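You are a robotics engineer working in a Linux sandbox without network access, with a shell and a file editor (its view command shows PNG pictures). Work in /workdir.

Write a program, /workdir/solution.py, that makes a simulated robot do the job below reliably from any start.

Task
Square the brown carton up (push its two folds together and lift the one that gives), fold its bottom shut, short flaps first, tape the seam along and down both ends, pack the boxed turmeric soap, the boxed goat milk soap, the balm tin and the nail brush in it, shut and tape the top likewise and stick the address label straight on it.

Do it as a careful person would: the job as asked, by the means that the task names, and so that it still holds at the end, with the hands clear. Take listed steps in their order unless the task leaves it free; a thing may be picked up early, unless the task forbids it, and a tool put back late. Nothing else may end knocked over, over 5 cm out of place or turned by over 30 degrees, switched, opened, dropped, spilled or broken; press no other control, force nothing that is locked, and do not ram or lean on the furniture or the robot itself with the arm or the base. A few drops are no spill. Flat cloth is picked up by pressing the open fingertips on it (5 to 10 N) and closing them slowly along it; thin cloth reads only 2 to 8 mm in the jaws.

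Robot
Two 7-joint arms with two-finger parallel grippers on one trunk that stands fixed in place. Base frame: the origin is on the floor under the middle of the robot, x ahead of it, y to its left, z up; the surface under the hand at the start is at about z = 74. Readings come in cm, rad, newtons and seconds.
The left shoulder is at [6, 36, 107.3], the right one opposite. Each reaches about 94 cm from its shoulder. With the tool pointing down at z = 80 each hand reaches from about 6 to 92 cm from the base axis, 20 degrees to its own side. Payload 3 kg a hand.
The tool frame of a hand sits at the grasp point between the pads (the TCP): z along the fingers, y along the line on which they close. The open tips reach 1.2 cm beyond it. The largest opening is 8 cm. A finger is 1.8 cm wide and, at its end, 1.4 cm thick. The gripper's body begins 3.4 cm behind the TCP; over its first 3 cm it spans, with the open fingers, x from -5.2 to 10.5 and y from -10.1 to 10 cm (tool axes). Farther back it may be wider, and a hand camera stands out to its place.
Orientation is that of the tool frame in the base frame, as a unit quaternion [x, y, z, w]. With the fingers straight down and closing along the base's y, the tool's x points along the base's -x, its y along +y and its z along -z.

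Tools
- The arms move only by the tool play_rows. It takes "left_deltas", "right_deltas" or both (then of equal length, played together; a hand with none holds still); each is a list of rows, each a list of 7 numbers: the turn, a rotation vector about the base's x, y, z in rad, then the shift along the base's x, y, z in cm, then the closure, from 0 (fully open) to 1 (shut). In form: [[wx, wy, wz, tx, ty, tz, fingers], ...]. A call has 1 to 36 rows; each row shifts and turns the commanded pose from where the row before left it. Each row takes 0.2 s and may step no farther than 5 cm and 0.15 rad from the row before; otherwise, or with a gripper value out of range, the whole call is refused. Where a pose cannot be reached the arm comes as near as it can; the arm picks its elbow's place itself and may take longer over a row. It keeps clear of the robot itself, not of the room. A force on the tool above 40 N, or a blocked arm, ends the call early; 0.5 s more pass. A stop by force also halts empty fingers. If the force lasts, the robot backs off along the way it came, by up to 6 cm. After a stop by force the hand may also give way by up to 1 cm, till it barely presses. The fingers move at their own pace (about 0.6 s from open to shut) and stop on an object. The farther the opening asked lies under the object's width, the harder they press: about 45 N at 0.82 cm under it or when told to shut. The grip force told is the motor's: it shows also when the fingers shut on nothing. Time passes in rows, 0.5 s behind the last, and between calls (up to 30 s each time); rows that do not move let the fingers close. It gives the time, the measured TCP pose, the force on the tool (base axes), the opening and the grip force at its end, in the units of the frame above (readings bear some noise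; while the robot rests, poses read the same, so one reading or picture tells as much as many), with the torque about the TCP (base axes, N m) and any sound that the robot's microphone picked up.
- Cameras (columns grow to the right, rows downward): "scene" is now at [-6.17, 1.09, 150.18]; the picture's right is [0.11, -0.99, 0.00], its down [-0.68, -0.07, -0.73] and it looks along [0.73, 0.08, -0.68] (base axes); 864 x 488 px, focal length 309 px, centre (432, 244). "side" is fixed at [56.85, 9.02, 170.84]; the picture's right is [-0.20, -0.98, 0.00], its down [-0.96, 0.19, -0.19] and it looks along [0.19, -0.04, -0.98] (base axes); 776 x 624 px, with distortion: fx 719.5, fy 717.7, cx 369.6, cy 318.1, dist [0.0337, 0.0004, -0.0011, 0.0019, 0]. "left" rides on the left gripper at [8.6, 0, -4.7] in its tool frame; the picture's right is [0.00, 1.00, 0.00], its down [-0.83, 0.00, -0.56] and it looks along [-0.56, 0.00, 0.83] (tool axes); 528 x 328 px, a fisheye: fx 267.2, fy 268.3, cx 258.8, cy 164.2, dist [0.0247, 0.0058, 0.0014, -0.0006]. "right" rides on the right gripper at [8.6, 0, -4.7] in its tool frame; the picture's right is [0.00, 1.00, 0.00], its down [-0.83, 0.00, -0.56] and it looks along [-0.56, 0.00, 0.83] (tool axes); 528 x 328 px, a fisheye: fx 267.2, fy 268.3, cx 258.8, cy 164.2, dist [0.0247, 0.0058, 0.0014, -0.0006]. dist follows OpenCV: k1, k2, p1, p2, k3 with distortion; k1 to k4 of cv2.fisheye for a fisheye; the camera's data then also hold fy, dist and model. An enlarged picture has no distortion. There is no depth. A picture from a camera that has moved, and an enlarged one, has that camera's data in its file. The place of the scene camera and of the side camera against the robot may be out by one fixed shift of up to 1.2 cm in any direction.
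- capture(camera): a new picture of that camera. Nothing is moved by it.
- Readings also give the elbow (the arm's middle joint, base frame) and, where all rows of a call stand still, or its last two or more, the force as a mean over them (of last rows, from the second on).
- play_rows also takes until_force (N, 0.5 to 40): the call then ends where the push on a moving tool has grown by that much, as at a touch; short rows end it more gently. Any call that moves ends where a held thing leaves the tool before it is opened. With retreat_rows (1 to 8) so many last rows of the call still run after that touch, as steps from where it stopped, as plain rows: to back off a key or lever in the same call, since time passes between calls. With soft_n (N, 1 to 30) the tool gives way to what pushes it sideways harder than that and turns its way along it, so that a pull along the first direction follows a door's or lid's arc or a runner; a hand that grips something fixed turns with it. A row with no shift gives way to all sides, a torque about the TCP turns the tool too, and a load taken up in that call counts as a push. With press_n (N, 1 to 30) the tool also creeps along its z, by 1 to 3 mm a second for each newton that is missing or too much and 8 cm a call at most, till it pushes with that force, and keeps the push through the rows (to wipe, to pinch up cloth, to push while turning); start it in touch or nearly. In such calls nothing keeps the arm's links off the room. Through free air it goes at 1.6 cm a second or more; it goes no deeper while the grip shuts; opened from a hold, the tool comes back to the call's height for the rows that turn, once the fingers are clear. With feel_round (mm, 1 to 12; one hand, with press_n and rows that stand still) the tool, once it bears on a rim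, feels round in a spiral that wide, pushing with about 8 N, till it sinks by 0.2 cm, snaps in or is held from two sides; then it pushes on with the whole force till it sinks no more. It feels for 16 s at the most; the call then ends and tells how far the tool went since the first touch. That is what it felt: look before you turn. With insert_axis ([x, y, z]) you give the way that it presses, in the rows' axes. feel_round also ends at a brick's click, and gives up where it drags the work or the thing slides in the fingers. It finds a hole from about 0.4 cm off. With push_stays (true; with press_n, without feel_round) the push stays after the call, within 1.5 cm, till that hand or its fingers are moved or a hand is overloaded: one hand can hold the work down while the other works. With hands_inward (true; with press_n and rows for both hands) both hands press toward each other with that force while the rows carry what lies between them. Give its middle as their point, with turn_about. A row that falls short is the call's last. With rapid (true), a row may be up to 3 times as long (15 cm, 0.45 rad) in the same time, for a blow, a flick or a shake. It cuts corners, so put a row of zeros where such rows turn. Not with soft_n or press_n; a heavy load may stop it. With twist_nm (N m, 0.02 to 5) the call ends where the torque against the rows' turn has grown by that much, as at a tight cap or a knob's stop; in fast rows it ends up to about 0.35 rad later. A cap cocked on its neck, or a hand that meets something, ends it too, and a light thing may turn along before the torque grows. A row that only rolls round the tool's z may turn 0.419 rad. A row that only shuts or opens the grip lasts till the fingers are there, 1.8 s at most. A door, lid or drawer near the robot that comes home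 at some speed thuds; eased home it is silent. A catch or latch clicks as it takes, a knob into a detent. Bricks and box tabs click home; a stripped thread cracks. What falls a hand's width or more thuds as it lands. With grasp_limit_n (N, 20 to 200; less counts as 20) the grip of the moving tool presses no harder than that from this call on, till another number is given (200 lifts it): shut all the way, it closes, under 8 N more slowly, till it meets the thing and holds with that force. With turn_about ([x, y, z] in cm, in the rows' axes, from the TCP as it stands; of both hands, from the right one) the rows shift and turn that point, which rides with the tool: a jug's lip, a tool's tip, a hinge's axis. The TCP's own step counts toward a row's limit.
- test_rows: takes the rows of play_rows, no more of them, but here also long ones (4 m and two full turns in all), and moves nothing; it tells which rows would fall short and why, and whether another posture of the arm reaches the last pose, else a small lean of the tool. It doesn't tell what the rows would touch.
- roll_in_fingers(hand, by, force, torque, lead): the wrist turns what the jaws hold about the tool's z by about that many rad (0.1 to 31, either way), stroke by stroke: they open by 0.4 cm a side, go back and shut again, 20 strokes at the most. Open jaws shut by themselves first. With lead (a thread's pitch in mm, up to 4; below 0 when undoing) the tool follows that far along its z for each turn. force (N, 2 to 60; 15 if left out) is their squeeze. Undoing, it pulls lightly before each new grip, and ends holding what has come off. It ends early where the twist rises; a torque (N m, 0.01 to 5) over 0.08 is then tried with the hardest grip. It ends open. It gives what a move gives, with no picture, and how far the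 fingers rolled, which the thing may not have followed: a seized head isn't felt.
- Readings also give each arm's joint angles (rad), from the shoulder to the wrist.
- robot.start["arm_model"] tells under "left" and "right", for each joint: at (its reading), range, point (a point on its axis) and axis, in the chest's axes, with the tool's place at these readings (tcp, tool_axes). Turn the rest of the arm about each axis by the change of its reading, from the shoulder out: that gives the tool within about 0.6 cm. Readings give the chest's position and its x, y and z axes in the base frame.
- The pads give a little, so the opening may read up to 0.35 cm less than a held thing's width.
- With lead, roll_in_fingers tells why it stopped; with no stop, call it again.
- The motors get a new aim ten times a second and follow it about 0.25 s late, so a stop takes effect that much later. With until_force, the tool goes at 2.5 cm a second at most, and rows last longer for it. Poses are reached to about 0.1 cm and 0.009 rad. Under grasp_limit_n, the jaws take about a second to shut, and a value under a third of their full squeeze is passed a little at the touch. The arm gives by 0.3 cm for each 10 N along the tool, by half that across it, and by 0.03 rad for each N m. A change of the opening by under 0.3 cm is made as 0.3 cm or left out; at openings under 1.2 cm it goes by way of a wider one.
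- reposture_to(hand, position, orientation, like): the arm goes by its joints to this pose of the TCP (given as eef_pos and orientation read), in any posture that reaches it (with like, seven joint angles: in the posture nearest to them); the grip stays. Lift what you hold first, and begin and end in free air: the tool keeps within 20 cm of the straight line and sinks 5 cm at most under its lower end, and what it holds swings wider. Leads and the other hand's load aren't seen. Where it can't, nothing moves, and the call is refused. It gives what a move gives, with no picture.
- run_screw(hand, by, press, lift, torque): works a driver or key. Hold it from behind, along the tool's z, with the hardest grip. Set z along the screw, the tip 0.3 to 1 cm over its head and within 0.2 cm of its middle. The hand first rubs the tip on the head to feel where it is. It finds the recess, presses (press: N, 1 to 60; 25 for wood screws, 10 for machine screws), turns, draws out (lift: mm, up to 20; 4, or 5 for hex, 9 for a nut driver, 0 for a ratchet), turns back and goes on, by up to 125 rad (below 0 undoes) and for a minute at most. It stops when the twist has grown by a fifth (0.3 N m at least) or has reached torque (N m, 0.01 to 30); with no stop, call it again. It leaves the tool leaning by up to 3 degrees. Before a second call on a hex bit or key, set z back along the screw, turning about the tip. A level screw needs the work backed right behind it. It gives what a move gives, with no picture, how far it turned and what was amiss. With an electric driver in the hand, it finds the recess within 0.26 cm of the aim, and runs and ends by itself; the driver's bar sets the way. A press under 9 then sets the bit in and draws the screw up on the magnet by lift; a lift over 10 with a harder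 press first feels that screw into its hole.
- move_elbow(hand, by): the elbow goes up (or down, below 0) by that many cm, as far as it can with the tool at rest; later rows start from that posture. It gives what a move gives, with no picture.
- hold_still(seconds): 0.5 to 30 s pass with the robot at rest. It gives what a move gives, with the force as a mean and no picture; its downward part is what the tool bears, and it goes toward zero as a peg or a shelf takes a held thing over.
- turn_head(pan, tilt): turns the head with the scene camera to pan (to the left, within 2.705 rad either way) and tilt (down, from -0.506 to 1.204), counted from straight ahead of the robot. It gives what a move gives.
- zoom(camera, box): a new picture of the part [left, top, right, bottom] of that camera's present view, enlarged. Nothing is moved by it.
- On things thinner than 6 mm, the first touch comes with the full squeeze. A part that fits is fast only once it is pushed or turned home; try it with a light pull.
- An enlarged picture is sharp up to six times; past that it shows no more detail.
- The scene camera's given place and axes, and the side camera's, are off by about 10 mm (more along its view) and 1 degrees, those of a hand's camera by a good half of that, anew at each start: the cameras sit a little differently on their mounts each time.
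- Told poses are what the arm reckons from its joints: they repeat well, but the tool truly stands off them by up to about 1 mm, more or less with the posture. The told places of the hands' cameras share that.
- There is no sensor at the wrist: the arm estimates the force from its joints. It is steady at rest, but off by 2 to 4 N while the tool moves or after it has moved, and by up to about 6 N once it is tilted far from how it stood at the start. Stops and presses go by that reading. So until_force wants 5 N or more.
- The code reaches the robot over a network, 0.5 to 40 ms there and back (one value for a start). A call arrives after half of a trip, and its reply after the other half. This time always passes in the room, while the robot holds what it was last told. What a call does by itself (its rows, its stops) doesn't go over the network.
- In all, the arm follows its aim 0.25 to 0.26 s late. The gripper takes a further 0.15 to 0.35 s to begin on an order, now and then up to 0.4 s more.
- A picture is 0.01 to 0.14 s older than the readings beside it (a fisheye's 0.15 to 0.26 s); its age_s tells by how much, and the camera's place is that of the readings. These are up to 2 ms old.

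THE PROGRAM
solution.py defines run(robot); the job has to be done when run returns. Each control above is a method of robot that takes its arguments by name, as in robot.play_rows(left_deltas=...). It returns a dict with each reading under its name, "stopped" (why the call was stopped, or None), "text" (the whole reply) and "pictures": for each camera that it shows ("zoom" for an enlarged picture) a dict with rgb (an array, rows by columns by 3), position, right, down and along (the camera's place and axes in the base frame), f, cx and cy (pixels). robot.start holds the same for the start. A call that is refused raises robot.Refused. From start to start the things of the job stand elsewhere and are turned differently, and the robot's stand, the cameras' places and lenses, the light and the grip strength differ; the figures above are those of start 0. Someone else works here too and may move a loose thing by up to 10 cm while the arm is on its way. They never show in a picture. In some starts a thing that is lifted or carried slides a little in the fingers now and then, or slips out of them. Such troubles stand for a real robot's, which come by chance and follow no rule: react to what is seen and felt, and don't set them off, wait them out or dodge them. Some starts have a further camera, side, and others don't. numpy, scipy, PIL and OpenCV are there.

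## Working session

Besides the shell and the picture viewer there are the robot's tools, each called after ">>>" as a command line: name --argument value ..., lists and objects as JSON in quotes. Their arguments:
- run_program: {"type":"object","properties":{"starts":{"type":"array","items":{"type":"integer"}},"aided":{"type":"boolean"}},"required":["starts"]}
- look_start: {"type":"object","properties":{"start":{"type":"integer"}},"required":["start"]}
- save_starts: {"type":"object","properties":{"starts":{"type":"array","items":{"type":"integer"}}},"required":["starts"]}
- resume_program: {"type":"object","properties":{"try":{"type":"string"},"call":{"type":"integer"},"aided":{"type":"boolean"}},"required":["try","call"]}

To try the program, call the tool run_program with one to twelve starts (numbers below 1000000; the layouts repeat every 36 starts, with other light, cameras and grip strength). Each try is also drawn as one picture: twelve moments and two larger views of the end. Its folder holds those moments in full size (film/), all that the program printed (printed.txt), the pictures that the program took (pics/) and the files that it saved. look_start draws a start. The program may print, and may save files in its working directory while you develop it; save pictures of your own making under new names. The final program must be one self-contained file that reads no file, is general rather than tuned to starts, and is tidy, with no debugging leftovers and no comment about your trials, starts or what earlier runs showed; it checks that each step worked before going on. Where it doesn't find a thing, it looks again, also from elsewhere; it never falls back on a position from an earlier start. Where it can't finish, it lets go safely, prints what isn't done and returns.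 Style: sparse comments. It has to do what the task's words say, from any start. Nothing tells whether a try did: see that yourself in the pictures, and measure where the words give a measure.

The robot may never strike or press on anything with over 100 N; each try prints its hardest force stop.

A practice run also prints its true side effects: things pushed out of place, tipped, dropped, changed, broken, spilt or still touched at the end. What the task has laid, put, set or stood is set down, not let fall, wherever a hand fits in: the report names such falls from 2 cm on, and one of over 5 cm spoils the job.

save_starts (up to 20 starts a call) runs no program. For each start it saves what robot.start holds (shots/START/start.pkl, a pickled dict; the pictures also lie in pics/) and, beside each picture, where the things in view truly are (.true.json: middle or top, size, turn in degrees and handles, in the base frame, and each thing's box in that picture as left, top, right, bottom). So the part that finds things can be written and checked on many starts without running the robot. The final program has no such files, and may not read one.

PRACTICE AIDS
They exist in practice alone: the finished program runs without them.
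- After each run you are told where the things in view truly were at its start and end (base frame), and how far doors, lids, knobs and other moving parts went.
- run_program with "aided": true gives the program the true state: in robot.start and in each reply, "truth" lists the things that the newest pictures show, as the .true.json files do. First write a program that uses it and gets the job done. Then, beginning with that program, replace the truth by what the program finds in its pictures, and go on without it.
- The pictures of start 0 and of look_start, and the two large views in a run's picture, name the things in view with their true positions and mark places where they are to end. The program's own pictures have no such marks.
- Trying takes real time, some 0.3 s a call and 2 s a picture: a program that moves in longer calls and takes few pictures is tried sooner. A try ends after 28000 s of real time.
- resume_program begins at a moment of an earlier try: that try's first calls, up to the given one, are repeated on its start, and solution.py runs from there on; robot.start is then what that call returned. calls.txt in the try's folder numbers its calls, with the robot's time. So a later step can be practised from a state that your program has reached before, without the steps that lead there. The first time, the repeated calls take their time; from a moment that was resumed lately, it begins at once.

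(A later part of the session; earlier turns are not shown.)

```bash
cd /workdir && ls . src dev && wc -l src/*.py dev/*.py && cat src/a_base.py src/c_robot.py
```

```text
.:
dev
pics
runs
shots
solution.py
src
start0

dev:
b.sh
cam.py
dbg.py
e.py
e2.py
e3.py
e4.py
e5.py
e_sq.py
kin.py
lf.txt
lib0.py
mk.sh
off.py
p1.py
rec.py
s.png
sheet.py
summ.py
summ.txt
t.py
t2.py

src:
a_base.py
b_vision.py
c_robot.py
d_models.py
e_job.py
    75 src/a_base.py
   216 src/b_vision.py
   103 src/c_robot.py
   149 src/d_models.py
   317 src/e_job.py
    39 dev/cam.py
    43 dev/dbg.py
     6 dev/e.py
    66 dev/e2.py
    67 dev/e3.py
   102 dev/e4.py
    95 dev/e5.py
    47 dev/e_sq.py
    58 dev/kin.py
   130 dev/lib0.py
    45 dev/off.py
   291 dev/p1.py
    47 dev/rec.py
    17 dev/sheet.py
    11 dev/summ.py
    14 dev/t.py
    19 dev/t2.py
  1957 total
"""Erects a carton, tapes its bottom, packs it, tapes its top and labels it (cm, degrees, newtons)."""
import collections
import itertools

import cv2
import numpy as np
from scipy.spatial.transform import Rotation

X, Y, Z = np.eye(3)
HANDS = ('left', 'right')
SIDE = {'left': 1, 'right': -1}
TABLE, MAT = 74.0, 74.5
TIP = 1.2
CAMERA = np.array([8.6, 0, -4.7])
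CAMERA_AXIS = np.array([-0.562, 0, 0.827])


class Failed(Exception):
    pass


def vec(*values):
    return np.array(values, float)


def unit(v):
    return np.asarray(v, float) / np.linalg.norm(v)


def sin(deg):
    return np.sin(np.radians(deg))


def cos(deg):
    return np.cos(np.radians(deg))


def heading(deg):
    return vec(cos(deg), sin(deg), 0)


def rot(axis, deg):
    return Rotation.from_rotvec(unit(axis) * np.radians(deg)).as_matrix()


def at_height(p, z):
    return vec(p[0], p[1], z)


def wrap(deg, period=360):
    return (deg + period / 2) % period - period / 2


def frame(z, x):
    """Tool axes with the fingers along z and the camera towards x."""
    z = unit(z)
    x = unit(x - z * (z @ x))
    return np.column_stack([x, np.cross(z, x), z])


def tilted(d, tilt=0):
    """Fingers down, camera towards d, the camera's side raised by tilt."""
    return frame(d * sin(tilt) - Z * cos(tilt), d * cos(tilt) + Z * sin(tilt))


def viewing(target, d, tilt, distance):
    """Tool pose whose camera has the target in the middle of its picture."""
    R = tilted(d, tilt)
    return target - R @ (CAMERA + distance * CAMERA_AXIS), R, 0


def both(poses):
    return {h: [pose[h] for pose in poses] for h in HANDS}


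# ---------------------------------------------------------------- motion

def attitude(h, R):
    """A hand's lean from the vertical and the heading of its camera, unwrapped to the wrist's range (rad)."""
    axis = np.cross(-Z, R[:, 2])
    lean = axis / np.sinc(np.arccos(np.clip(-R[2, 2], -1, 1)) / np.pi)
    x = Rotation.from_rotvec(-lean).apply(R[:, 0])
    return np.r_[lean, np.radians(wrap(SIDE[h] * np.degrees(np.arctan2(x[1], x[0])) - 130) + 130)]


def axes(h, attitude):
    return Rotation.from_rotvec(attitude[:3]).as_matrix() @ tilted(heading(SIDE[h] * np.degrees(attitude[3])))


class Arms:
    """Drives both hands through waypoints (position, axes, closure) and keeps the commanded poses."""

    def __init__(self, robot):
        self.robot, self.reply = robot, robot.start
        self.pose, self.eyes, self.heard = {}, {}, set()
        for h in HANDS:
            self.pose[h] = (*self.measured(h), 1 - min(self.opening(h), 8) / 8)

    def measured(self, h):
        return np.array(self.reply[h + '_eef_pos']), Rotation.from_quat(self.reply[h + '_orientation']).as_matrix()

    def opening(self, h):
        return self.reply[h + '_width']

    def force(self, h):
        return np.array(self.reply[h + '_force'])

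    def torque(self, h):
        return np.array(self.reply[h + '_ft_torque'])

    def resync(self):
        self.pose = {h: (*self.measured(h), self.pose[h][2]) for h in HANDS}

    def go(self, left=None, right=None, speed=3.0, turn=0.148, **options):
        """Speed and turn are per row. A waypoint may leave parts out. False if the move was cut short."""
        paths = {h: [path] if isinstance(path, tuple) else path
                 for h, path in zip(HANDS, (left, right)) if path is not None}
        now = {h: self.pose[h] for h in paths}
        steps = []
        for i in range(max(map(len, paths.values()))):
            goal, begin, change = {}, {}, {}
            for h, path in paths.items():
                given = path[min(i, len(path) - 1)] + (None, None)
                goal[h] = tuple(old if new is None else new for old, new in zip(now[h], given))
                begin[h] = attitude(h, now[h][1])
                change[h] = attitude(h, goal[h][1]) - begin[h]
            need = max(max(np.linalg.norm(goal[h][0] - now[h][0]) / speed,
                           (np.linalg.norm(change[h][:3]) + abs(change[h][3])) / turn) for h in paths)
            count = max(1, int(np.ceil(need - 1e-6)))
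            for share in np.arange(1, count + 1) / count:
                steps.append({h: (now[h][0] + share * (goal[h][0] - now[h][0]),
                                  axes(h, begin[h] + share * change[h]), goal[h][2]) for h in paths})
            now = goal
        return all(self.play(steps[i:i + 36], options) for i in range(0, len(steps), 36))

    def play(self, steps, options):
        rows = {h + '_deltas': [] for h in steps[0]}
        for step in steps:
            for h, (p, R, closure) in step.items():
                spin = Rotation.from_matrix(R @ self.pose[h][1].T).as_rotvec()
                rows[h + '_deltas'].append([float(x) for x in (*spin, *(p - self.pose[h][0]), closure)])
                self.pose[h] = p, R, closure
        self.reply = self.robot.play_rows(**rows, **options)
        for line in self.reply['text'].splitlines():
            if line.startswith('heard:'):
                self.heard.update(sound.strip() for sound in line[6:].split(','))
        if self.reply['stopped'] or 'out of reach' in self.reply['text']:
            self.resync()
            return False
        return True

    def rise(self, z, *hands):
        low = {h: (at_height(self.pose[h][0], z),) for h in hands or HANDS if self.pose[h][0][2] < z - 0.5}
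        if low:
            self.go(**low)

    def reposture(self, h, p, R, like):
        self.reply = self.robot.reposture_to(hand=h, position=p.tolist(), like=like,
                                             orientation=Rotation.from_matrix(R).as_quat().tolist())
        self.resync()

    def grip(self, h, closure, **options):
        return self.go(**{h: (None, None, closure)}, **options)

    def wait(self, seconds):
        self.reply = self.robot.hold_still(seconds=seconds)

    def look(self, *hands):
        self.wait(0.5)
        views = []
        for h in hands:
            shot = self.robot.capture(camera=h)['pictures'][h]
            if h not in self.eyes:
                self.eyes[h] = Eye(shot)
            views.append(View(self.eyes[h], shot, self.opening(h)))
        return views
```

```bash
cd /workdir && cat src/e_job.py
```

```text
# ---------------------------------------------------------------- the job

SEEN = 0.6
PARKED = {h: (vec(54, 36 * SIDE[h], 104), tilted(-X), 0) for h in HANDS}
LEVEL_POSTURE = [0.78, 0.6, 0.06, 2.48, -2.31, 1.66, 0.4]


class Job:
    def __init__(self, robot):
        self.arms = Arms(robot)
        self.mats, self.goods = {}, {}
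        self.edge = self.lying = self.box = self.feeder = None

    # ---- looking

    def search(self, what, stations, locate):
        """Looks from one station after the other till the thing is made out."""
        for station in stations:
            self.arms.go(**station)
            found, share = locate(self.arms.look(*station))
            if share > SEEN:
                return found
        raise Failed(f'the {what} cannot be seen')

    def search_with(self, h, what, middle, yaw, locate):
        stations = [{h: viewing(middle + shift * X, heading(SIDE[h] * (yaw + turn)), tilt, distance)}
                    for shift, turn, tilt, distance in ((0, 0, 22, 27), (-3, -35, 10, 36), (3, 20, 15, 38))]
        return self.search(what, stations, lambda views: locate(views, middle, 20))

    def find_lying(self, *angles):
        middle = at_height(self.lying, TABLE + 1) - 6 * Y + 8 * sin(angles[0]) * (Y + Z)
        stations = [{h: viewing(middle + 8 * SIDE[h] * Y, heading(yaw * SIDE[h]), 10, distance)[:2] + (1,) for h in HANDS}
                    for yaw, distance in ((110, 34), (85, 38), (135, 38))]
        self.lying = self.search('carton', stations, lambda views: locate_lying(views, self.lying[:3], angles))
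        return at_height(self.lying, TABLE), heading(self.lying[2]), heading(self.lying[2] + 90), self.lying[3]

    def find_box(self, short=None, long=None, hands=HANDS):
        """Renews the standing carton's place; the flaps are expected at these angles, or as they were."""
        box = self.box
        guess = np.r_[box.x[:4], box.short_flaps if short is None else [short] * 2, box.long_flaps if long is None else [long] * 2]
        middle = at_height(box.middle, max(box.height, UPRIGHT + 3))
        stations = [{h: viewing(middle, rot(Z, turn * SIDE[h]) @ box.v * SIDE[h], 0, distance)[:2] + (1,) for h in hands}
                    for turn, distance in ((0, 31), (20, 36), (-20, 36))]
        self.box = Carton(self.search('carton', stations, lambda views: locate_standing(views, guess, box.height)), box.height)
        return self.box

    def survey(self):
        """Measures how each hand camera sits, from views of the mat on its side, and finds the table's edge."""
        arms, views = self.arms, {h: [] for h in HANDS}
        for h, size in MATS.items():
            def locate(seen):
                views[h] += seen
                return spot(seen, 'green', rectangle(*size), [MAT], vec(70, 32 * SIDE[h]), 18, gap=1.2)
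            stations = [{h: (vec(x, y * SIDE[h], z), tilted(-X, 10), 0)} for x, y, z in ((56, 30, 106), (62, 24, 110), (52, 38, 110))]
            self.mats[h] = self.search('mat', stations, locate)
        for yaw, tilt, distance, forward, outward in ((265, 5, 33, 0, 0), (180, 25, 26, 0, -13), (95, 5, 33, 0, -2),
                                                      (95, 20, 25, -11, 0), (30, 25, 30, 0, 0), (150, 20, 24, 0, 0)):
            arms.go(**{h: viewing(at_height(self.mats[h], MAT) + vec(forward, outward * SIDE[h], 0),
                                  heading(yaw * SIDE[h]), tilt, distance) for h in HANDS}, speed=4)
            for h, view in zip(HANDS, arms.look(*HANDS)):
                views[h].append(view)
        for h, size in MATS.items():
            self.mats[h], share = fit(lambda x: [slab(x, *size, TABLE, MAT)], self.mats[h], (2, 2, 8), views[h], 'green',
                                      (20, 14, 9, 5, 3, 3), arms.eyes[h])
            if share < 0.5:
                raise Failed('the views of the mat do not agree')
        self.edge = table_edge(views['left'] + views['right'])
        self.lying = vec(self.edge + 16, (self.mats['left'][1] + self.mats['right'][1]) / 2 + 5, 0)

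    # ---- squaring up

    def slide_to_edge(self):
        """Drags the flat carton between the mats, its near flaps beyond the table's edge."""
        arms, mat = self.arms, self.mats['left']
        x, slope = self.edge + 9.1, np.tan(np.radians(wrap(mat[2], 90)))
        goal = vec(x, mat[1] - 12 * np.hypot(1, slope) + (x - mat[0]) * slope - 4 * abs(slope) - 14, 0)

        def tips(pose, up):
            a, p = heading(pose[2] + 90), at_height(pose, TABLE + up)
            return {'left': (p + 5 * a + 2 * Z, tilted(a), 1), 'right': (p - 15 * a + 2.45 * Z, tilted(-a), 1)}

        for _ in range(5):
            self.find_lying(2)
            pose = self.lying
            if (np.abs(pose[:3] - goal) < (0.8, 0.8, 3)).all() or pose[3] > 12:
                return
            arms.go(**tips(pose, 8))
            seen, share = fit(lying_solids, pose, (2, 2, 6, 1), arms.look(*HANDS), 'brown')
            if share > 0.5 and np.linalg.norm(seen[:2] - pose[:2]) < 1.5:
                arms.go(**tips(pose, 0.7), speed=1.5)
                arms.go(**tips(pose, -0.9), speed=0.4)
                arms.go(**tips(goal, -0.9), speed=0.7, turn=0.04)
                self.lying = goal
            arms.rise(TABLE + 8)
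        raise Failed('the flat carton does not slide to the edge')

    def open_folds(self):
        """Pushes the two folds together and lifts the right one, which gives."""
        arms = self.arms
        for squeeze in (1.0, 1.3, 1.6, 1.6):
            self.slide_to_edge()
            middle, c, a = at_height(self.lying, TABLE), heading(self.lying[2]), heading(self.lying[2] + 90)

            def left(push, up=0):
                R = rot(c, -8) @ tilted(a)
                return middle + (11 - push) * a + (0.28 + up) * Z - R @ vec(-0.9, 0, TIP), R, 0.4

            def right(push, up=0, lean=8):
                R = rot(c, lean) @ tilted(-a)
                return middle - (26 - push) * a + (0.82 + up) * Z - R @ vec(-0.9, 0, TIP), R, 0.4

            def arc(angle, push=0):
                return right(SHORT * (1 - cos(angle)) + push, SHORT * sin(angle) - 0.12)

            if self.lying[3] < 12:
                arms.go([left(-0.9, 3), left(-0.9, 0.5), left(-0.9)], [right(-1, up, -8) for up in (3, 0.3, -0.2)], speed=2)
                arms.go(left(-0.6), right(-0.6), speed=1)
                arms.go([left(0.4), left(0.5), left(squeeze)], [right(0.4), right(0.5, 1.5), right(squeeze, 1.5)], speed=0.3)
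                arms.go(left(0.1), arc(8, 0.4), speed=0.5)
                arms.go(right=[arc(angle) for angle in range(12, 53, 4)], speed=1.1)
                arms.wait(6)
                arms.go(right=[arc(angle) for angle in range(48, 19, -4)] + [arc(18, -2)], speed=1.1)
                arms.go(left(-0.7, 2), right(-2.3, 8), speed=1.5)
                arms.rise(TABLE + 18)
            if self.find_lying(22, 35, 10, 2)[3] > 12:
                return
        raise Failed('the carton does not open')

    def square(self):
        """Bends the walls past the right angle, by a near flap, till they rest square."""
        arms, peak = self.arms, 134
        arms.reposture('right', vec(self.edge - 7, self.lying[1] - 16, TABLE + 20), frame(X, heading(-90) * cos(60) + Z * sin(60)), LEVEL_POSTURE)
        for _ in range(6):
            middle, c, a = at_height(self.lying, TABLE), heading(self.lying[2]), heading(self.lying[2] + 90)
            angle = self.lying[3]
            if abs(angle - 90) < 1.8:
                return

            def pinch(angle, back=0, aside=0, closure=1):
                wall, out = Z * sin(angle) - a * cos(angle), a * sin(angle) + Z * cos(angle)
                p = middle + (aside - LONG / 2) * a + CARD * Z + 4 * wall - CARD / 2 * out - (11.2 + back) * c
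                return p, frame(c, wall), closure

            p, R, _ = pinch(angle, 5)
            arms.go(PARKED['left'], [(at_height(p, max(p[2], TABLE + 10)), R, 0.65), (p,)])
            arms.go(right=pinch(angle, closure=0.65), speed=1)
            arms.grip('right', 1)
            held = arms.opening('right') > 0.08
            if held:
                if angle > 70:
                    peak = min(peak + 1.4 * (90 - angle), 150) if angle < 90 else 90 - 40 - 1.4 * (angle - 90)
                arms.go(right=[pinch(x) for x in np.linspace(angle, peak, int(abs(peak - angle) / 6) + 2)], turn=0.12)
                arms.wait(12)
                arms.go(right=[pinch(x) for x in np.linspace(peak, 90, 8)] + [pinch(90, 0, -3 * (angle < 70))], speed=1, turn=0.1)
                self.lying = self.lying - np.r_[3 * (angle < 70) * a[:2], 0, 0]
            p, R, _ = arms.pose['right']
            arms.go(right=[(p, R, 0.6)] * 4 + [(p - 5 * c,)])
            self.view_end(90 if held else angle)
        raise Failed('the carton does not stay square')

    def view_end(self, angle):
        middle = at_height(self.lying, TABLE + 7)
        stations = [{'left': viewing(middle, heading(yaw), tilt, distance)[:2] + (1,)}
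                    for yaw, tilt, distance in ((100, 0, 36), (125, 0, 38), (70, 5, 38))]
        self.lying = self.search('carton', stations, lambda views: locate_lying(views, self.lying[:3], (angle, angle - 15, angle + 12)))

    def stand_up(self):
        """Takes the uppermost near flap and sets the sleeve on its far end."""
        arms = self.arms
        goal, final = vec(self.edge + 12.4, -4, BOTTOM_UP - 0.1), rot(Z, -108) @ rot(Y, 90)
        for _ in range(3):
            middle, c, a = at_height(self.lying, TABLE), heading(self.lying[2]), heading(self.lying[2] + 90)
            shear = -SHORT * cos(self.lying[3]) * a
            p, R, centre = middle + shear - 11 * c + 15.5 * Z, frame(c, -a), middle + shear / 2 + 7.85 * Z
            arms.go(PARKED['left'], (p - 4.5 * c, R, 0.5))
            arms.go(right=(p,), speed=1.2)
            arms.grip('right', 1)

            def carry(place, share):
                turned = rot(Z, (-108 - self.lying[2]) * share ** 2) @ rot(a, 90 * share)
                return place + turned @ (p - centre), turned @ R

            if arms.opening('right') > 0.08:
                arms.go(right=carry(centre + 3 * Z, 0), speed=1)
            if arms.opening('right') > 0.08:
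                break
            arms.go(right=[(None, None, 0.4)] * 4 + [(arms.pose['right'][0] - 5 * c,)])
            self.view_end(90)
        else:
            raise Failed('the carton cannot be lifted')
        path = [carry(centre + (goal - centre) * s + (3 + 5 * np.sin(np.pi * s)) * Z, s) for s in np.linspace(0, 1, 13)[1:]]
        arms.go(right=path, speed=2, turn=0.14)
        arms.go(right=[carry(goal + up * Z, 1) for up in (1.2, 0.1)], speed=0.7)
        arms.go(right=[(None, None, 0.5)] * 4)
        arms.rise(BOTTOM_UP + 19)
        self.box = Carton([*goal[:2], -18, 180 - self.lying[3], 0, 0, 0, 0], BOTTOM_UP)
        self.find_box()

    # ---- flaps

    def over_short_flaps(self, inward, up):
        """Each hand's outer fingertip at a short flap, from its hinge: the left hand's near, the right hand's far."""
        box, poses = self.box, {}
        for h, lean in (('left', 18), ('right', 0)):
            n = SIDE[h] * box.u
            turned = rot(np.cross(Z, n), -lean)
            tip = box.top(0, 0, up - 0.55) + (inward - 11.2) * n
            poses[h] = tip + turned @ (TIP * Z - 4 * n), turned @ tilted(SIDE[h] * box.v), 0
        return poses

    def outside_long_flaps(self, angle, reach, slope=38, gap=1.35):
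        """Both hands' fingertips beside the long flaps when these are folded in by an angle."""
        box, poses = self.box, {}
        for h in HANDS:
            out = SIDE[h] * box.v
            R = frame(-out * cos(slope) - Z * sin(slope), out * sin(slope) - Z * cos(slope))
            tip = box.top(-2, 0, reach * cos(angle) + gap * sin(angle) - 0.2) + (7.67 - reach * sin(angle) + gap * cos(angle)) * out
            poses[h] = tip - 0.3 * R[:, 2], R, 0.4
        return poses

    def fold_short_flaps(self):
        """Draws each flap inward by its edge, then creases both deeply."""
        arms = self.arms
        for _ in range(4):
            box = self.box
            standing = [(s, angle) for s, angle in zip((1, -1), box.short_flaps) if angle < 22]
            if not standing:
                break
            for s, angle in standing:
                def on_edge(angle, reach=7.25):
                    return box.top(s * (11.2 - 7.5 * sin(angle)), 0, reach * cos(angle) - 0.55 + TIP), tilted(-box.v), 1
                arms.go((box.top(-8, 22, 16),), [(at_height(on_edge(angle)[0], box.height + 17), *on_edge(angle)[1:]), on_edge(angle, 9)])
                arms.go(right=[on_edge(x) for x in (*np.linspace(angle, 30, 7), 40, 50, 60, 68)], speed=0.6)
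                arms.wait(1)
                arms.rise(box.height + 17)
            self.find_box(short=38)
        else:
            raise Failed('the short flaps do not fold')
        arms.go(**self.over_short_flaps(1.6, 10))
        arms.go(**self.over_short_flaps(1.6, 7.5))
        path = ((1.7, 5.4), (2.7, 4.4), (2.8, 2), (2.6, 0), (2.2, -2), (1.6, -3.8))
        arms.go(**both([self.over_short_flaps(*point) for point in path]), speed=0.6)
        arms.wait(4)
        arms.go(**both([self.over_short_flaps(2.2, -1), self.over_short_flaps(2.2, 10)]), speed=1.5)
        self.find_box(short=85)

    def fold_long_flaps(self):
        arms, beside = self.arms, self.outside_long_flaps
        for _ in range(3):
            if min(self.box.long_flaps) < -15:
                arms.go(**both([beside(0, 12, 80, 9.5), beside(0, 2.5, 80, 9.5)]), speed=2.5)
                arms.go(**both([beside(0, 2.8, 80, 6), beside(0, 4.5, 70, 3.4), beside(0, 5.5, 50, 1.9), beside(0, 5.5)]), speed=0.6)
            else:
                arms.go(**both([beside(0, 11, gap=10), beside(0, 5.5, gap=2.5)]))
            path = ((15, 5.5), (30, 5.2), (50, 4.5), (70, 4), (80, 3.6), (94, 3.6))
            arms.go(**both([beside(*point) for point in path]), speed=0.5)
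            arms.wait(4)
            arms.go(**both([beside(60, 4.5), beside(30, 5, gap=3), beside(20, 7, gap=8)]), speed=1.5)
            if min(self.find_box(long=50).long_flaps) > 35:
                return
        raise Failed('the long flaps do not fold')

    def spread_flaps(self):
        """Bends the upper flaps outward, to make room for a hand."""
        arms, box = self.arms, self.box
        arms.go(**both([self.over_short_flaps(3, 11), self.over_short_flaps(2.6, 6.2)]), speed=2.5)
        arms.go(**both([self.over_short_flaps(1.4, 6.2), self.over_short_flaps(-1.6, 5)]), speed=0.6)
        arms.wait(2)
        arms.go(**both([self.over_short_flaps(1.4, 6.2), self.over_short_flaps(2.6, 12)]), speed=1.5)

        def inside(angle, reach, gap):
            poses = self.outside_long_flaps(-angle, reach, 85, -gap)
            return {h: (p + 2 * box.u - 0.2 * R[:, 2], R, 0.6) for h, (p, R, _) in poses.items()}

        for _ in range(3):
            arms.go(**both([inside(0, 12, 2.2), inside(0, 6.3, 2.2)]), speed=2)
            path = [inside(angle, 6, 1.1) for angle in (5, 20, 40, 60)] + [inside(angle, 5.6, 1) for angle in (80, 100)]
            arms.go(**both(path), speed=0.7)
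            arms.wait(4)
            arms.go(**both([inside(70, 5.6, 1.5), inside(45, 6, 2), inside(20, 14, 2)]), speed=1.2)
            box = self.find_box(short=-8, long=-55)
            if max(box.long_flaps) < -40:
                return
        raise Failed('the long flaps do not stay open')

    def turn_over(self):
        """Clasps the carton between both hands and rolls it onto its bottom in two quarter turns."""
        arms, box = self.arms, self.box

        def clasp(middle, pitch, half, slope=9):
            down = box.u * sin(pitch) - Z * cos(pitch)
            poses = {}
            for h in HANDS:
                out = SIDE[h] * box.v
                R = frame(down * sin(slope) - out * cos(slope), -out * sin(slope) - down * cos(slope))
                poses[h] = middle + half * out - R @ vec(0.9, 0, TIP), R, 0.55
            return poses

        corners = np.array([(along, up) for along in (-11.35, 11.35) for up in (7.4, -10)])
        middle = at_height(box.middle, TABLE + 10)
        arms.go(**clasp(middle + 12 * Z, 20, 15))
        for pitch, begin, goal in ((48, 0, vec(self.edge + 10, -3, 0)), (62, 90, vec(self.edge + 13, -4, 0))):
            arms.go(**clasp(middle, pitch, 9.2))
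            arms.go(**clasp(middle, pitch, 7.45), speed=0.3)
            path = []
            for share in np.linspace(0, 1, 10):
                lowest = (corners @ vec(-sin(begin + 90 * share), cos(begin + 90 * share))).min()
                place = at_height(middle + (goal - middle) * share, TABLE - lowest + 1.5)
                path.append(clasp(place, pitch - 90 * share, 7.45))
            arms.go(**both(path), speed=1.2, turn=0.1)
            middle = place - 1.5 * Z
            arms.go(**both([clasp(middle, pitch - 90, half) for half in (7.45, 9.2)]), speed=0.4)
        arms.go(**both([clasp(middle + 5 * Z, -20, 12), clasp(middle + 20 * Z, 0, 18, 40)]))
        self.box = Carton([*middle[:2], box.x[2], 180 - box.x[3], 0, 0, 0, 0], UPRIGHT)
        self.find_box()
```

```bash
cd /workdir && cat src/b_vision.py src/d_models.py
```

```text
# ---------------------------------------------------------------- vision

FOCAL, WIDE, HIGH = 267.0, 720, 400
MIDDLE = np.array([WIDE / 2, HIGH / 2])
CORNERS = np.array(list(itertools.product((0, 1), repeat=3)), float)


def ramp(x, low, high):
    return np.clip((x - low) / (high - low), 0, 1)


TONES = {
    'brown': lambda r, b, light: ramp(r - b, 0.15, 0.5) * ramp(r, -0.1, 0.1),
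    'cream': lambda r, b, light: ramp(r - b, 0.0, 0.35) * ramp(r, -0.15, 0.0) * ramp(b + 2 * r, -0.4, -0.2),
    'green': lambda r, b, light: ramp(-r, 0.1, 0.4),
    'red': lambda r, b, light: ramp(r, 0.3, 0.65),
    'yellow': lambda r, b, light: ramp(-b - r, 0.2, 0.6) * ramp(r, -0.1, 0.0),
    'white': lambda r, b, light: light - 2 * np.maximum(np.abs(r) - 0.12, 0) - 2 * np.maximum(np.abs(b) - 0.15, 0),
}


class Eye:
    """A hand camera: its lens, its colour cast and the error of its mount."""

    def __init__(self, shot):
        x, y = (np.mgrid[:HIGH, :WIDE][::-1] - MIDDLE[:, None, None]) / FOCAL
        r = np.maximum(np.hypot(x, y), 1e-9)
        t = np.arctan(r)
        scale = t * np.polyval([*shot['dist'][::-1], 1], t * t) / r
        self.u = (shot['cx'] + shot['f'] * x * scale).astype(np.float32)
        self.v = (shot['cy'] + shot['fy'] * y * scale).astype(np.float32)
        rows, columns = shot['rgb'].shape[:2]
        self.inside = (self.u > 1) & (self.u < columns - 2) & (self.v > 1) & (self.v < rows - 2)
        self.mount = np.zeros(6)
        self.cast = None


class View:
    """One picture of a hand camera, freed of distortion and colour cast."""

    def __init__(self, eye, shot, opening):
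        self.eye = eye
        self.told = np.array(shot['position']), np.column_stack([shot[k] for k in ('right', 'down', 'along')])
        self.rgb = cv2.remap(shot['rgb'].astype(np.float32), eye.u, eye.v, cv2.INTER_LINEAR)
        logs = np.log(cv2.GaussianBlur(self.rgb, (0, 0), 0.8) + 8)
        chroma = logs[..., ::2] - logs[..., 1:2]
        self.valid = eye.inside & ~self.fingers(opening)
        if eye.cast is None:
            eye.cast = np.median(chroma[self.valid & (np.abs(chroma).max(2) < 0.25)], axis=0)
        self.channels = (*np.moveaxis(chroma - eye.cast, 2, 0), logs[..., 1])
        self.tones = {}

    @staticmethod
    def fingers(opening):
        axes = np.column_stack([Y, np.cross(CAMERA_AXIS, Y), CAMERA_AXIS])
        mask = np.zeros((HIGH, WIDE), np.uint8)
        for s in (1, -1):
            finger = vec(-1.7, s * (opening / 2 - 0.6), -2) + CORNERS * vec(3.4, s * 3.2, 3.9)
            q = (finger - CAMERA) @ axes
            cv2.fillConvexPoly(mask, cv2.convexHull((MIDDLE + FOCAL * q[:, :2] / q[:, 2:]).astype(np.int32)), 1)
        return mask > 0

    def tone(self, name):
        if name not in self.tones:
            self.tones[name] = TONES[name](*self.channels).astype(np.float32)
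        return self.tones[name]

    def project(self, points):
        p, R = self.told
        mount = self.eye.mount
        q = (points - p - R @ mount[:3]) @ R @ Rotation.from_rotvec(np.radians(mount[3:])).as_matrix()
        return MIDDLE + FOCAL * q[..., :2] / np.maximum(q[..., 2:], 1.0)

    def sample(self, image, pixels):
        """Values of an image at these pixels, NaN where nothing can be seen."""
        pixels = pixels.astype(np.float32)
        image = np.where(self.valid, image, np.nan).astype(np.float32)
        return cv2.remap(image, pixels[..., 0], pixels[..., 1], cv2.INTER_LINEAR, borderValue=np.nan)

    def mask(self, solids):
        mask = np.zeros((HIGH, WIDE), np.uint8)
        for solid in solids:
            cv2.fillConvexPoly(mask, cv2.convexHull((16 * self.project(solid)).astype(np.int32)), 1, shift=4)
        return mask

    def outline(self, solids):
        """Points on the silhouette of convex solids: corner numbers, shares between them, pixels, normals."""
        parts, first = [], 0
        for solid in solids:
            q = self.project(solid)
            hull = cv2.convexHull(q.astype(np.float32), returnPoints=False)[:, 0]
            for i, j in zip(hull, np.roll(hull, -1)):
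                step = q[j] - q[i]
                length = np.linalg.norm(step)
                if length < 2:
                    continue
                count = int(min(length, 600) / 5) + 1
                t = (np.arange(count) + 0.5) / count
                normal = vec(step[1], -step[0]) / length
                parts.append(np.column_stack([np.full(count, first + i), np.full(count, first + j), t,
                                              q[i] + t[:, None] * step, np.tile(normal, (count, 1))]))
            first += len(solid)
        rows = np.vstack(parts or [np.zeros((1, 7))])
        beyond = rows[:, 3:5] + np.array([2.0, 4.0])[:, None, None] * rows[:, 5:7]
        rows = rows[(self.sample(self.mask(solids), beyond) < 0.3).all(0)]
        return rows[:, :2].astype(int), rows[:, 2:3], rows[:, 3:5], rows[:, 5:7]

    def edge_offsets(self, tone, pixels, normals, reach):
        """How far along each normal the tone ends, and how clearly."""
        steps = np.arange(-reach - 3, reach + 4)
        profile = self.sample(self.tone(tone), pixels[:, None] + steps[:, None] * normals[:, None])
        windows = np.lib.stride_tricks.sliding_window_view(profile, 7, axis=1)
        drop = np.nan_to_num(windows @ vec(0.25, 0.35, 0.4, 0, -0.4, -0.35, -0.25))
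        best = np.argmax(drop * (1 - 0.4 * np.abs(steps[3:-3]) / reach), axis=1)
        offset = best - reach
        for _ in range(2):
            across = (pixels[:, None] + (offset[:, None] + np.arange(-3, 4))[..., None] * normals[:, None]).astype(np.float32)
            change = np.diff(cv2.remap(self.rgb, across[..., 0], across[..., 1], cv2.INTER_LINEAR), axis=1)
            slope = np.maximum((change * change.sum(1, keepdims=True)).sum(2), 0) ** 2 + 1e-9
            offset = offset + slope @ (np.arange(6) - 2.5) / slope.sum(1)
        return offset, drop[np.arange(len(best)), best]


def block(origin, a, b, c):
    return origin + CORNERS @ np.array([a, b, c])


def slab(pose, length, width, low, high):
    a, b = heading(pose[2]) * length, heading(pose[2] + 90) * width
    return block(at_height(pose, low) - (a + b) / 2, a, b, (high - low) * Z)


def disc(centre, radius, low, high):
    return np.array([at_height(centre + radius * heading(a), z) for a in range(0, 360, 15) for z in (low, high)])


def fit(model, guess, spread, views, tone, reaches=(20, 12, 7, 4, 3), eye=None):
    """Moves the model's outline onto the edges of a tone. Gives its parameters and the share that matched.

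    With an eye, that camera's mount is estimated as well."""
    count = len(guess)
    prior = np.r_[guess, np.zeros(6 if eye else 0)].astype(float)
    spread = np.r_[spread, [0.6] * (6 if eye else 0)]
    x = np.r_[guess, eye.mount if eye else []].astype(float)

    def corners(x):
        if eye:
            eye.mount = x[count:]
        return model(x[:count])

    def misfit(x):
        points = np.vstack(corners(x))
        errors = []
        for view, ends, t, edge, normals in found:
            q = view.project(points)
            errors.append(((q[ends[:, 0]] * (1 - t) + q[ends[:, 1]] * t - edge) * normals).sum(1))
        return np.concatenate(errors)

    for reach in reaches:
        solids, found, clear = corners(x), [], []
        for view in views:
            ends, t, pixels, normals = view.outline(solids)
            if len(pixels):
                offset, drop = view.edge_offsets(tone, pixels, normals, reach)
                found.append((view, ends, t, pixels + offset[:, None] * normals, normals))
                clear.append(drop > 0.25)
        if not found:
            return x[:count], 0.0
        clear = np.concatenate(clear)
        for scale in (reach / 2, reach / 3, reach / 4):
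            error = misfit(x)
            J = np.column_stack([(misfit(x + d) - error) / 0.01 for d in 0.01 * np.eye(len(x))])
            weight = clear / (1 + (error / scale) ** 2) / (4 * scale) ** 2
            x = x - np.linalg.solve(J.T @ (weight[:, None] * J) + np.diag(spread ** -2.0),
                                    J.T @ (weight * error) + (x - prior) / spread ** 2)
    return x[:count], float(np.mean(clear & (np.abs(misfit(x)) < 2)))


def plan_view(views, tone, heights, middle, radius, cell):
    """The least of a tone that any view shows above each place at these heights; also gives the places."""
    steps = np.arange(-radius, radius, cell)
    places = np.stack(np.broadcast_arrays(middle[0] + steps[:, None], middle[1] + steps, 0.0), -1)
    layers = [view.sample(view.tone(tone), view.project(places + z * Z)) for view in views for z in heights]
    return np.fmin.reduce(layers), places


def rectangle(length, width):
    """Points round a rectangle, each with its outward normal."""
    shares = np.linspace(-0.38, 0.38, 5)
    return np.array([row for s in (1, -1) for t in shares
                     for row in ([s * length / 2, t * width, s, 0], [t * length, s * width / 2, 0, s])])


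def circle(radius):
    return np.array([[radius * cos(a), radius * sin(a), cos(a), sin(a)] for a in range(0, 360, 18)])


def spot(views, tone, shape, heights, middle, radius, yaws=range(-90, 90, 4), gap=0.5):
    """Where a tone best fills a shape and ends at its rim: pose, and the share of the rim that agrees."""
    cell = gap / 2
    margin = int((np.linalg.norm(shape[:, :2], axis=1).max() + gap) / cell) + 2
    plan, places = plan_view(views, tone, heights, middle, radius + margin * cell, cell)
    size = len(plan) - 2 * margin
    best = None, -1
    for yaw in yaws:
        turned = shape.reshape(-1, 2, 2) @ rot(Z, -yaw)[:2, :2]
        score = 0
        for point, normal in turned:
            inner, outer = (plan[i:i + size, j:j + size] for i, j in
                            (np.rint((point + s * gap * normal) / cell).astype(int) + margin for s in (-1, 1)))
            contrast = np.nan_to_num(inner - outer, nan=0.1)
            score = score + np.clip(contrast, -0.3, 0.3) / 0.3 + 0.02 * contrast
        i, j = np.unravel_index(np.argmax(score), score.shape)
        if score[i, j] / len(shape) > best[1]:
            best = vec(*places[i + margin, j + margin, :2], yaw), score[i, j] / len(shape)
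    return best


# ---------------------------------------------------------------- the things

LONG, SHORT, TALL, FLAP, CARD = 22.0, 15.0, 9.6, 7.6, 0.35
BOTTOM_UP, UPRIGHT = TABLE + TALL / 2 + FLAP, TABLE + TALL / 2 + 0.2
MATS = {'left': (24, 19), 'right': (33, 19)}
FEEDER = 81.5


def carton_solids(middle, a, b, c, angle, *ends):
    """Walls round the axis c, the long ones along a. Each end gives its flaps' inward angles (+a, -a, +b, -b)."""
    d = b * sin(angle) - a * cos(angle)
    n = a * sin(angle) + b * cos(angle)
    walls = [(s * LONG / 2 * a, SHORT * d, s * n, TALL / 2 - CARD) for s in (1, -1)]
    walls += [(s * SHORT / 2 * d, LONG * a, s * b, TALL / 2) for s in (1, -1)]
    solids = []
    for i, (centre, along, out, hinge) in enumerate(walls):
        solids.append(block(middle + centre - along / 2 - hinge * c, along, CARD * out, 2 * hinge * c))
        for s, flaps in zip((1, -1), ends):
            reach, face = s * c * cos(flaps[i]) - out * sin(flaps[i]), out * cos(flaps[i]) + s * c * sin(flaps[i])
            root = middle + centre - 0.49 * along + s * hinge * c + CARD / 2 * (out - face)
            solids.append(block(root, 0.98 * along, FLAP * reach, CARD * face))
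    return solids


def lying_solids(x):
    """From the middle of the lowest wall, the heading of the sleeve's axis and the opening angle."""
    c, a = heading(x[2]), heading(x[2] + 90)
    middle = at_height(x, TABLE + CARD) + SHORT / 2 * (Z * sin(x[3]) - a * cos(x[3]))
    return carton_solids(middle, a, Z, c, x[3], [0] * 4, [0] * 4)


def standing_solids(x, height):
    """From the middle, the heading of the long walls, the corner angle and the upper flaps' angles."""
    lower = [0 if height == BOTTOM_UP else 90] * 4
    return carton_solids(at_height(x, height), heading(x[2]), heading(x[2] + 90), Z, x[3], x[4:8], lower)


def gun_solids(x):
    """The red parts, from the grip point on the handle."""
    p, a, b = at_height(x, 0), heading(x[2]), heading(x[2] + 90)
    return [slab([*(p - 3.4 * a)[:2], x[2]], 12.9, 2.16, 76.2, 78.8), disc(p + 9 * a + 2.7 * b, 3.8, 80, 80.06)]


Good = collections.namedtuple('Good', 'tone width height shape solids')
GOODS = {
    'turmeric soap': Good('yellow', 5.6, 2.6, rectangle(8, 5.6), lambda x: [slab(x, 8, 5.6, x[3], x[3] + 2.6)]),
    'goat milk soap': Good('white', 5.6, 2.6, rectangle(8, 5.6), lambda x: [slab(x, 8, 5.6, x[3], x[3] + 2.6)]),
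    'balm tin': Good('white', 5.4, 2.6, circle(2.3), lambda x: [disc(at_height(x, 0), 2.33, x[3] + 2.6, x[3] + 2.62)]),
    'nail brush': Good('cream', 3.6, 2.9, rectangle(9, 3.4),
                       lambda x: [slab(x, 9.1, 3.5, x[3], x[3] + 1.3), slab(x, 8.4, 3.1, x[3] + 1.3, x[3] + 2.9)]),
}


def best_fit(model, guesses, spread, views, tone, reaches=(20, 12, 7, 4, 3)):
    """The first guess that leads to a good fit, or else the best of them."""
    best = None, -1
    for guess in guesses:
        best = max(best, fit(model, guess, spread, views, tone, reaches), key=lambda result: result[1])
        if best[1] > 0.8:
            break
    return best


def locate_lying(views, middle, angles):
    """The carton on its side, opened by about one of these angles."""
    def guesses():
        for angle in angles:
            yield [*middle, angle]
        for angle in angles:
            over = SHORT * cos(angle)
            pose, _ = spot(views, 'brown', rectangle(24.4, LONG + over), [TABLE + 0.6 + 0.7 * SHORT * sin(angle)],
                           middle, 20, range(-60, 61, 4), 1.2)
            yield [*(pose[:2] + over / 2 * heading(pose[2] + 90)[:2]), pose[2], angle]
    return best_fit(lying_solids, guesses(), (2, 2, 6, 12), views, 'brown')


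def locate_standing(views, guess, height):
    def guesses():
        yield guess
        for change in (-20, 20):
            yield guess + change * vec(0, 0, 0, 0, 1, 1, 1, 1)
        pose, _ = spot(views, 'brown', rectangle(LONG + 1, SHORT + 1), [TABLE + 0.5, height + 4], guess, 14, gap=1.2)
        yield np.r_[pose, guess[3:]]
    return best_fit(lambda x: standing_solids(x, height), guesses(), (2, 2, 6, 2, 20, 20, 20, 20), views, 'brown')


def locate_gun(views, middle, radius):
    core, _ = spot(views, 'red', circle(3.8), [80], middle, radius, [0])
    guesses = [[*(core - 9 * heading(a) - 2.7 * heading(a + 90))[:2], a] for a in range(-90, 91, 5)]
    bars = np.array([at_height(x, 78.8) + np.linspace(-9, 2, 12)[:, None] * heading(x[2]) for x in guesses])
    filled = np.nansum([view.sample(view.tone('red'), view.project(bars)) for view in views], (0, 2))
    return fit(gun_solids, guesses[np.argmax(filled)], (1, 1, 6), views, 'red', (12, 7, 4, 3))


def locate_good(name, views, middle, radius):
    """Place and heading of one of the goods, and the height that it stands on."""
    good = GOODS[name]
    heights = [MAT + good.height] + [MAT + 0.5] * (good.tone == 'cream')
    pose, share = spot(views, good.tone, good.shape, heights, middle, radius, range(0, 180, 6))
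    x, matched = fit(good.solids, [*pose, MAT], (0.6, 0.6, 6, 0.3), views, good.tone, (8, 5, 3, 3))
    return x, min(share, matched + 0.3)


def locate_label(views, middle, radius):
    pose, share = spot(views, 'white', rectangle(11.4, 7.6), [FEEDER], middle, radius, range(-72, 73, 4))
    x, matched = fit(lambda x: [slab(x, 11.4, 7.6, x[3] - 0.02, x[3])], [*pose, FEEDER], (1, 1, 5, 0.1), views, 'white', (8, 5, 3, 3))
    return x, min(share, matched + 0.3)


def table_edge(views):
    """The front edge's x: the line in the table's plane where all views see a step in brightness."""
    xs = np.arange(44, 62, 0.2)
    places = np.stack(np.broadcast_arrays(xs[:, None], np.arange(-40, 40.0), TABLE), -1)
    steps = []
    for view in views:
        pixels = view.project(places)
        light = view.sample(view.channels[2], pixels)
        plain = view.sample(view.tone('green') + view.tone('brown'), pixels) < 0.3
        steps.append(np.where(plain[3:] & plain[:-3], np.minimum(np.abs(light[3:] - light[:-3]), 0.3), np.nan))
    return xs[np.argmax(np.nansum(steps, (0, 2)) / (np.isfinite(steps).sum((0, 2)) + 20))] + 0.3


class Carton:
    """The standing carton: u points along it, away from the robot, and v to the left."""

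    def __init__(self, x, height):
        self.x, self.height = np.array(x, float), height
        self.middle, self.u, self.v = at_height(x, height), heading(x[2]), heading(x[2] + 90)
        self.short_flaps, self.long_flaps = self.x[4:6], self.x[6:8]

    def top(self, along=0, across=0, up=0):
        return self.middle + along * self.u + across * self.v + (TALL / 2 + 0.2 + up) * Z


def clearance(pose, obstacles):
    """Least gap between a hand and upright blocks (pose, length, width, top)."""
    p, R, closure = pose
    out = 4 * (1 - closure) + 1.4
    points = [(x, s * y, z) for s in (1, -1) for x in (-0.9, 0.9) for y, z in ((out, TIP), (out + 1, -2))]
    points += [(x, y, z) for x in (-3.1, 3.1) for y in np.linspace(-10.2, 10.2, 11) for z in (-3.7, -10)]
    points += [(x, y, -4.5) for x in (-5.2, 8, 10.5) for y in (-2.2, 0, 2.2)]
    points = p + np.array(points) @ R.T
    gaps = []
    for x, length, width, top in obstacles:
        local = (points - at_height(x, top)) @ rot(Z, x[2])
        gaps.append(np.max([np.abs(local[:, 0]) - length / 2, np.abs(local[:, 1]) - width / 2, local[:, 2]], 0).min())
    return min(gaps)
```

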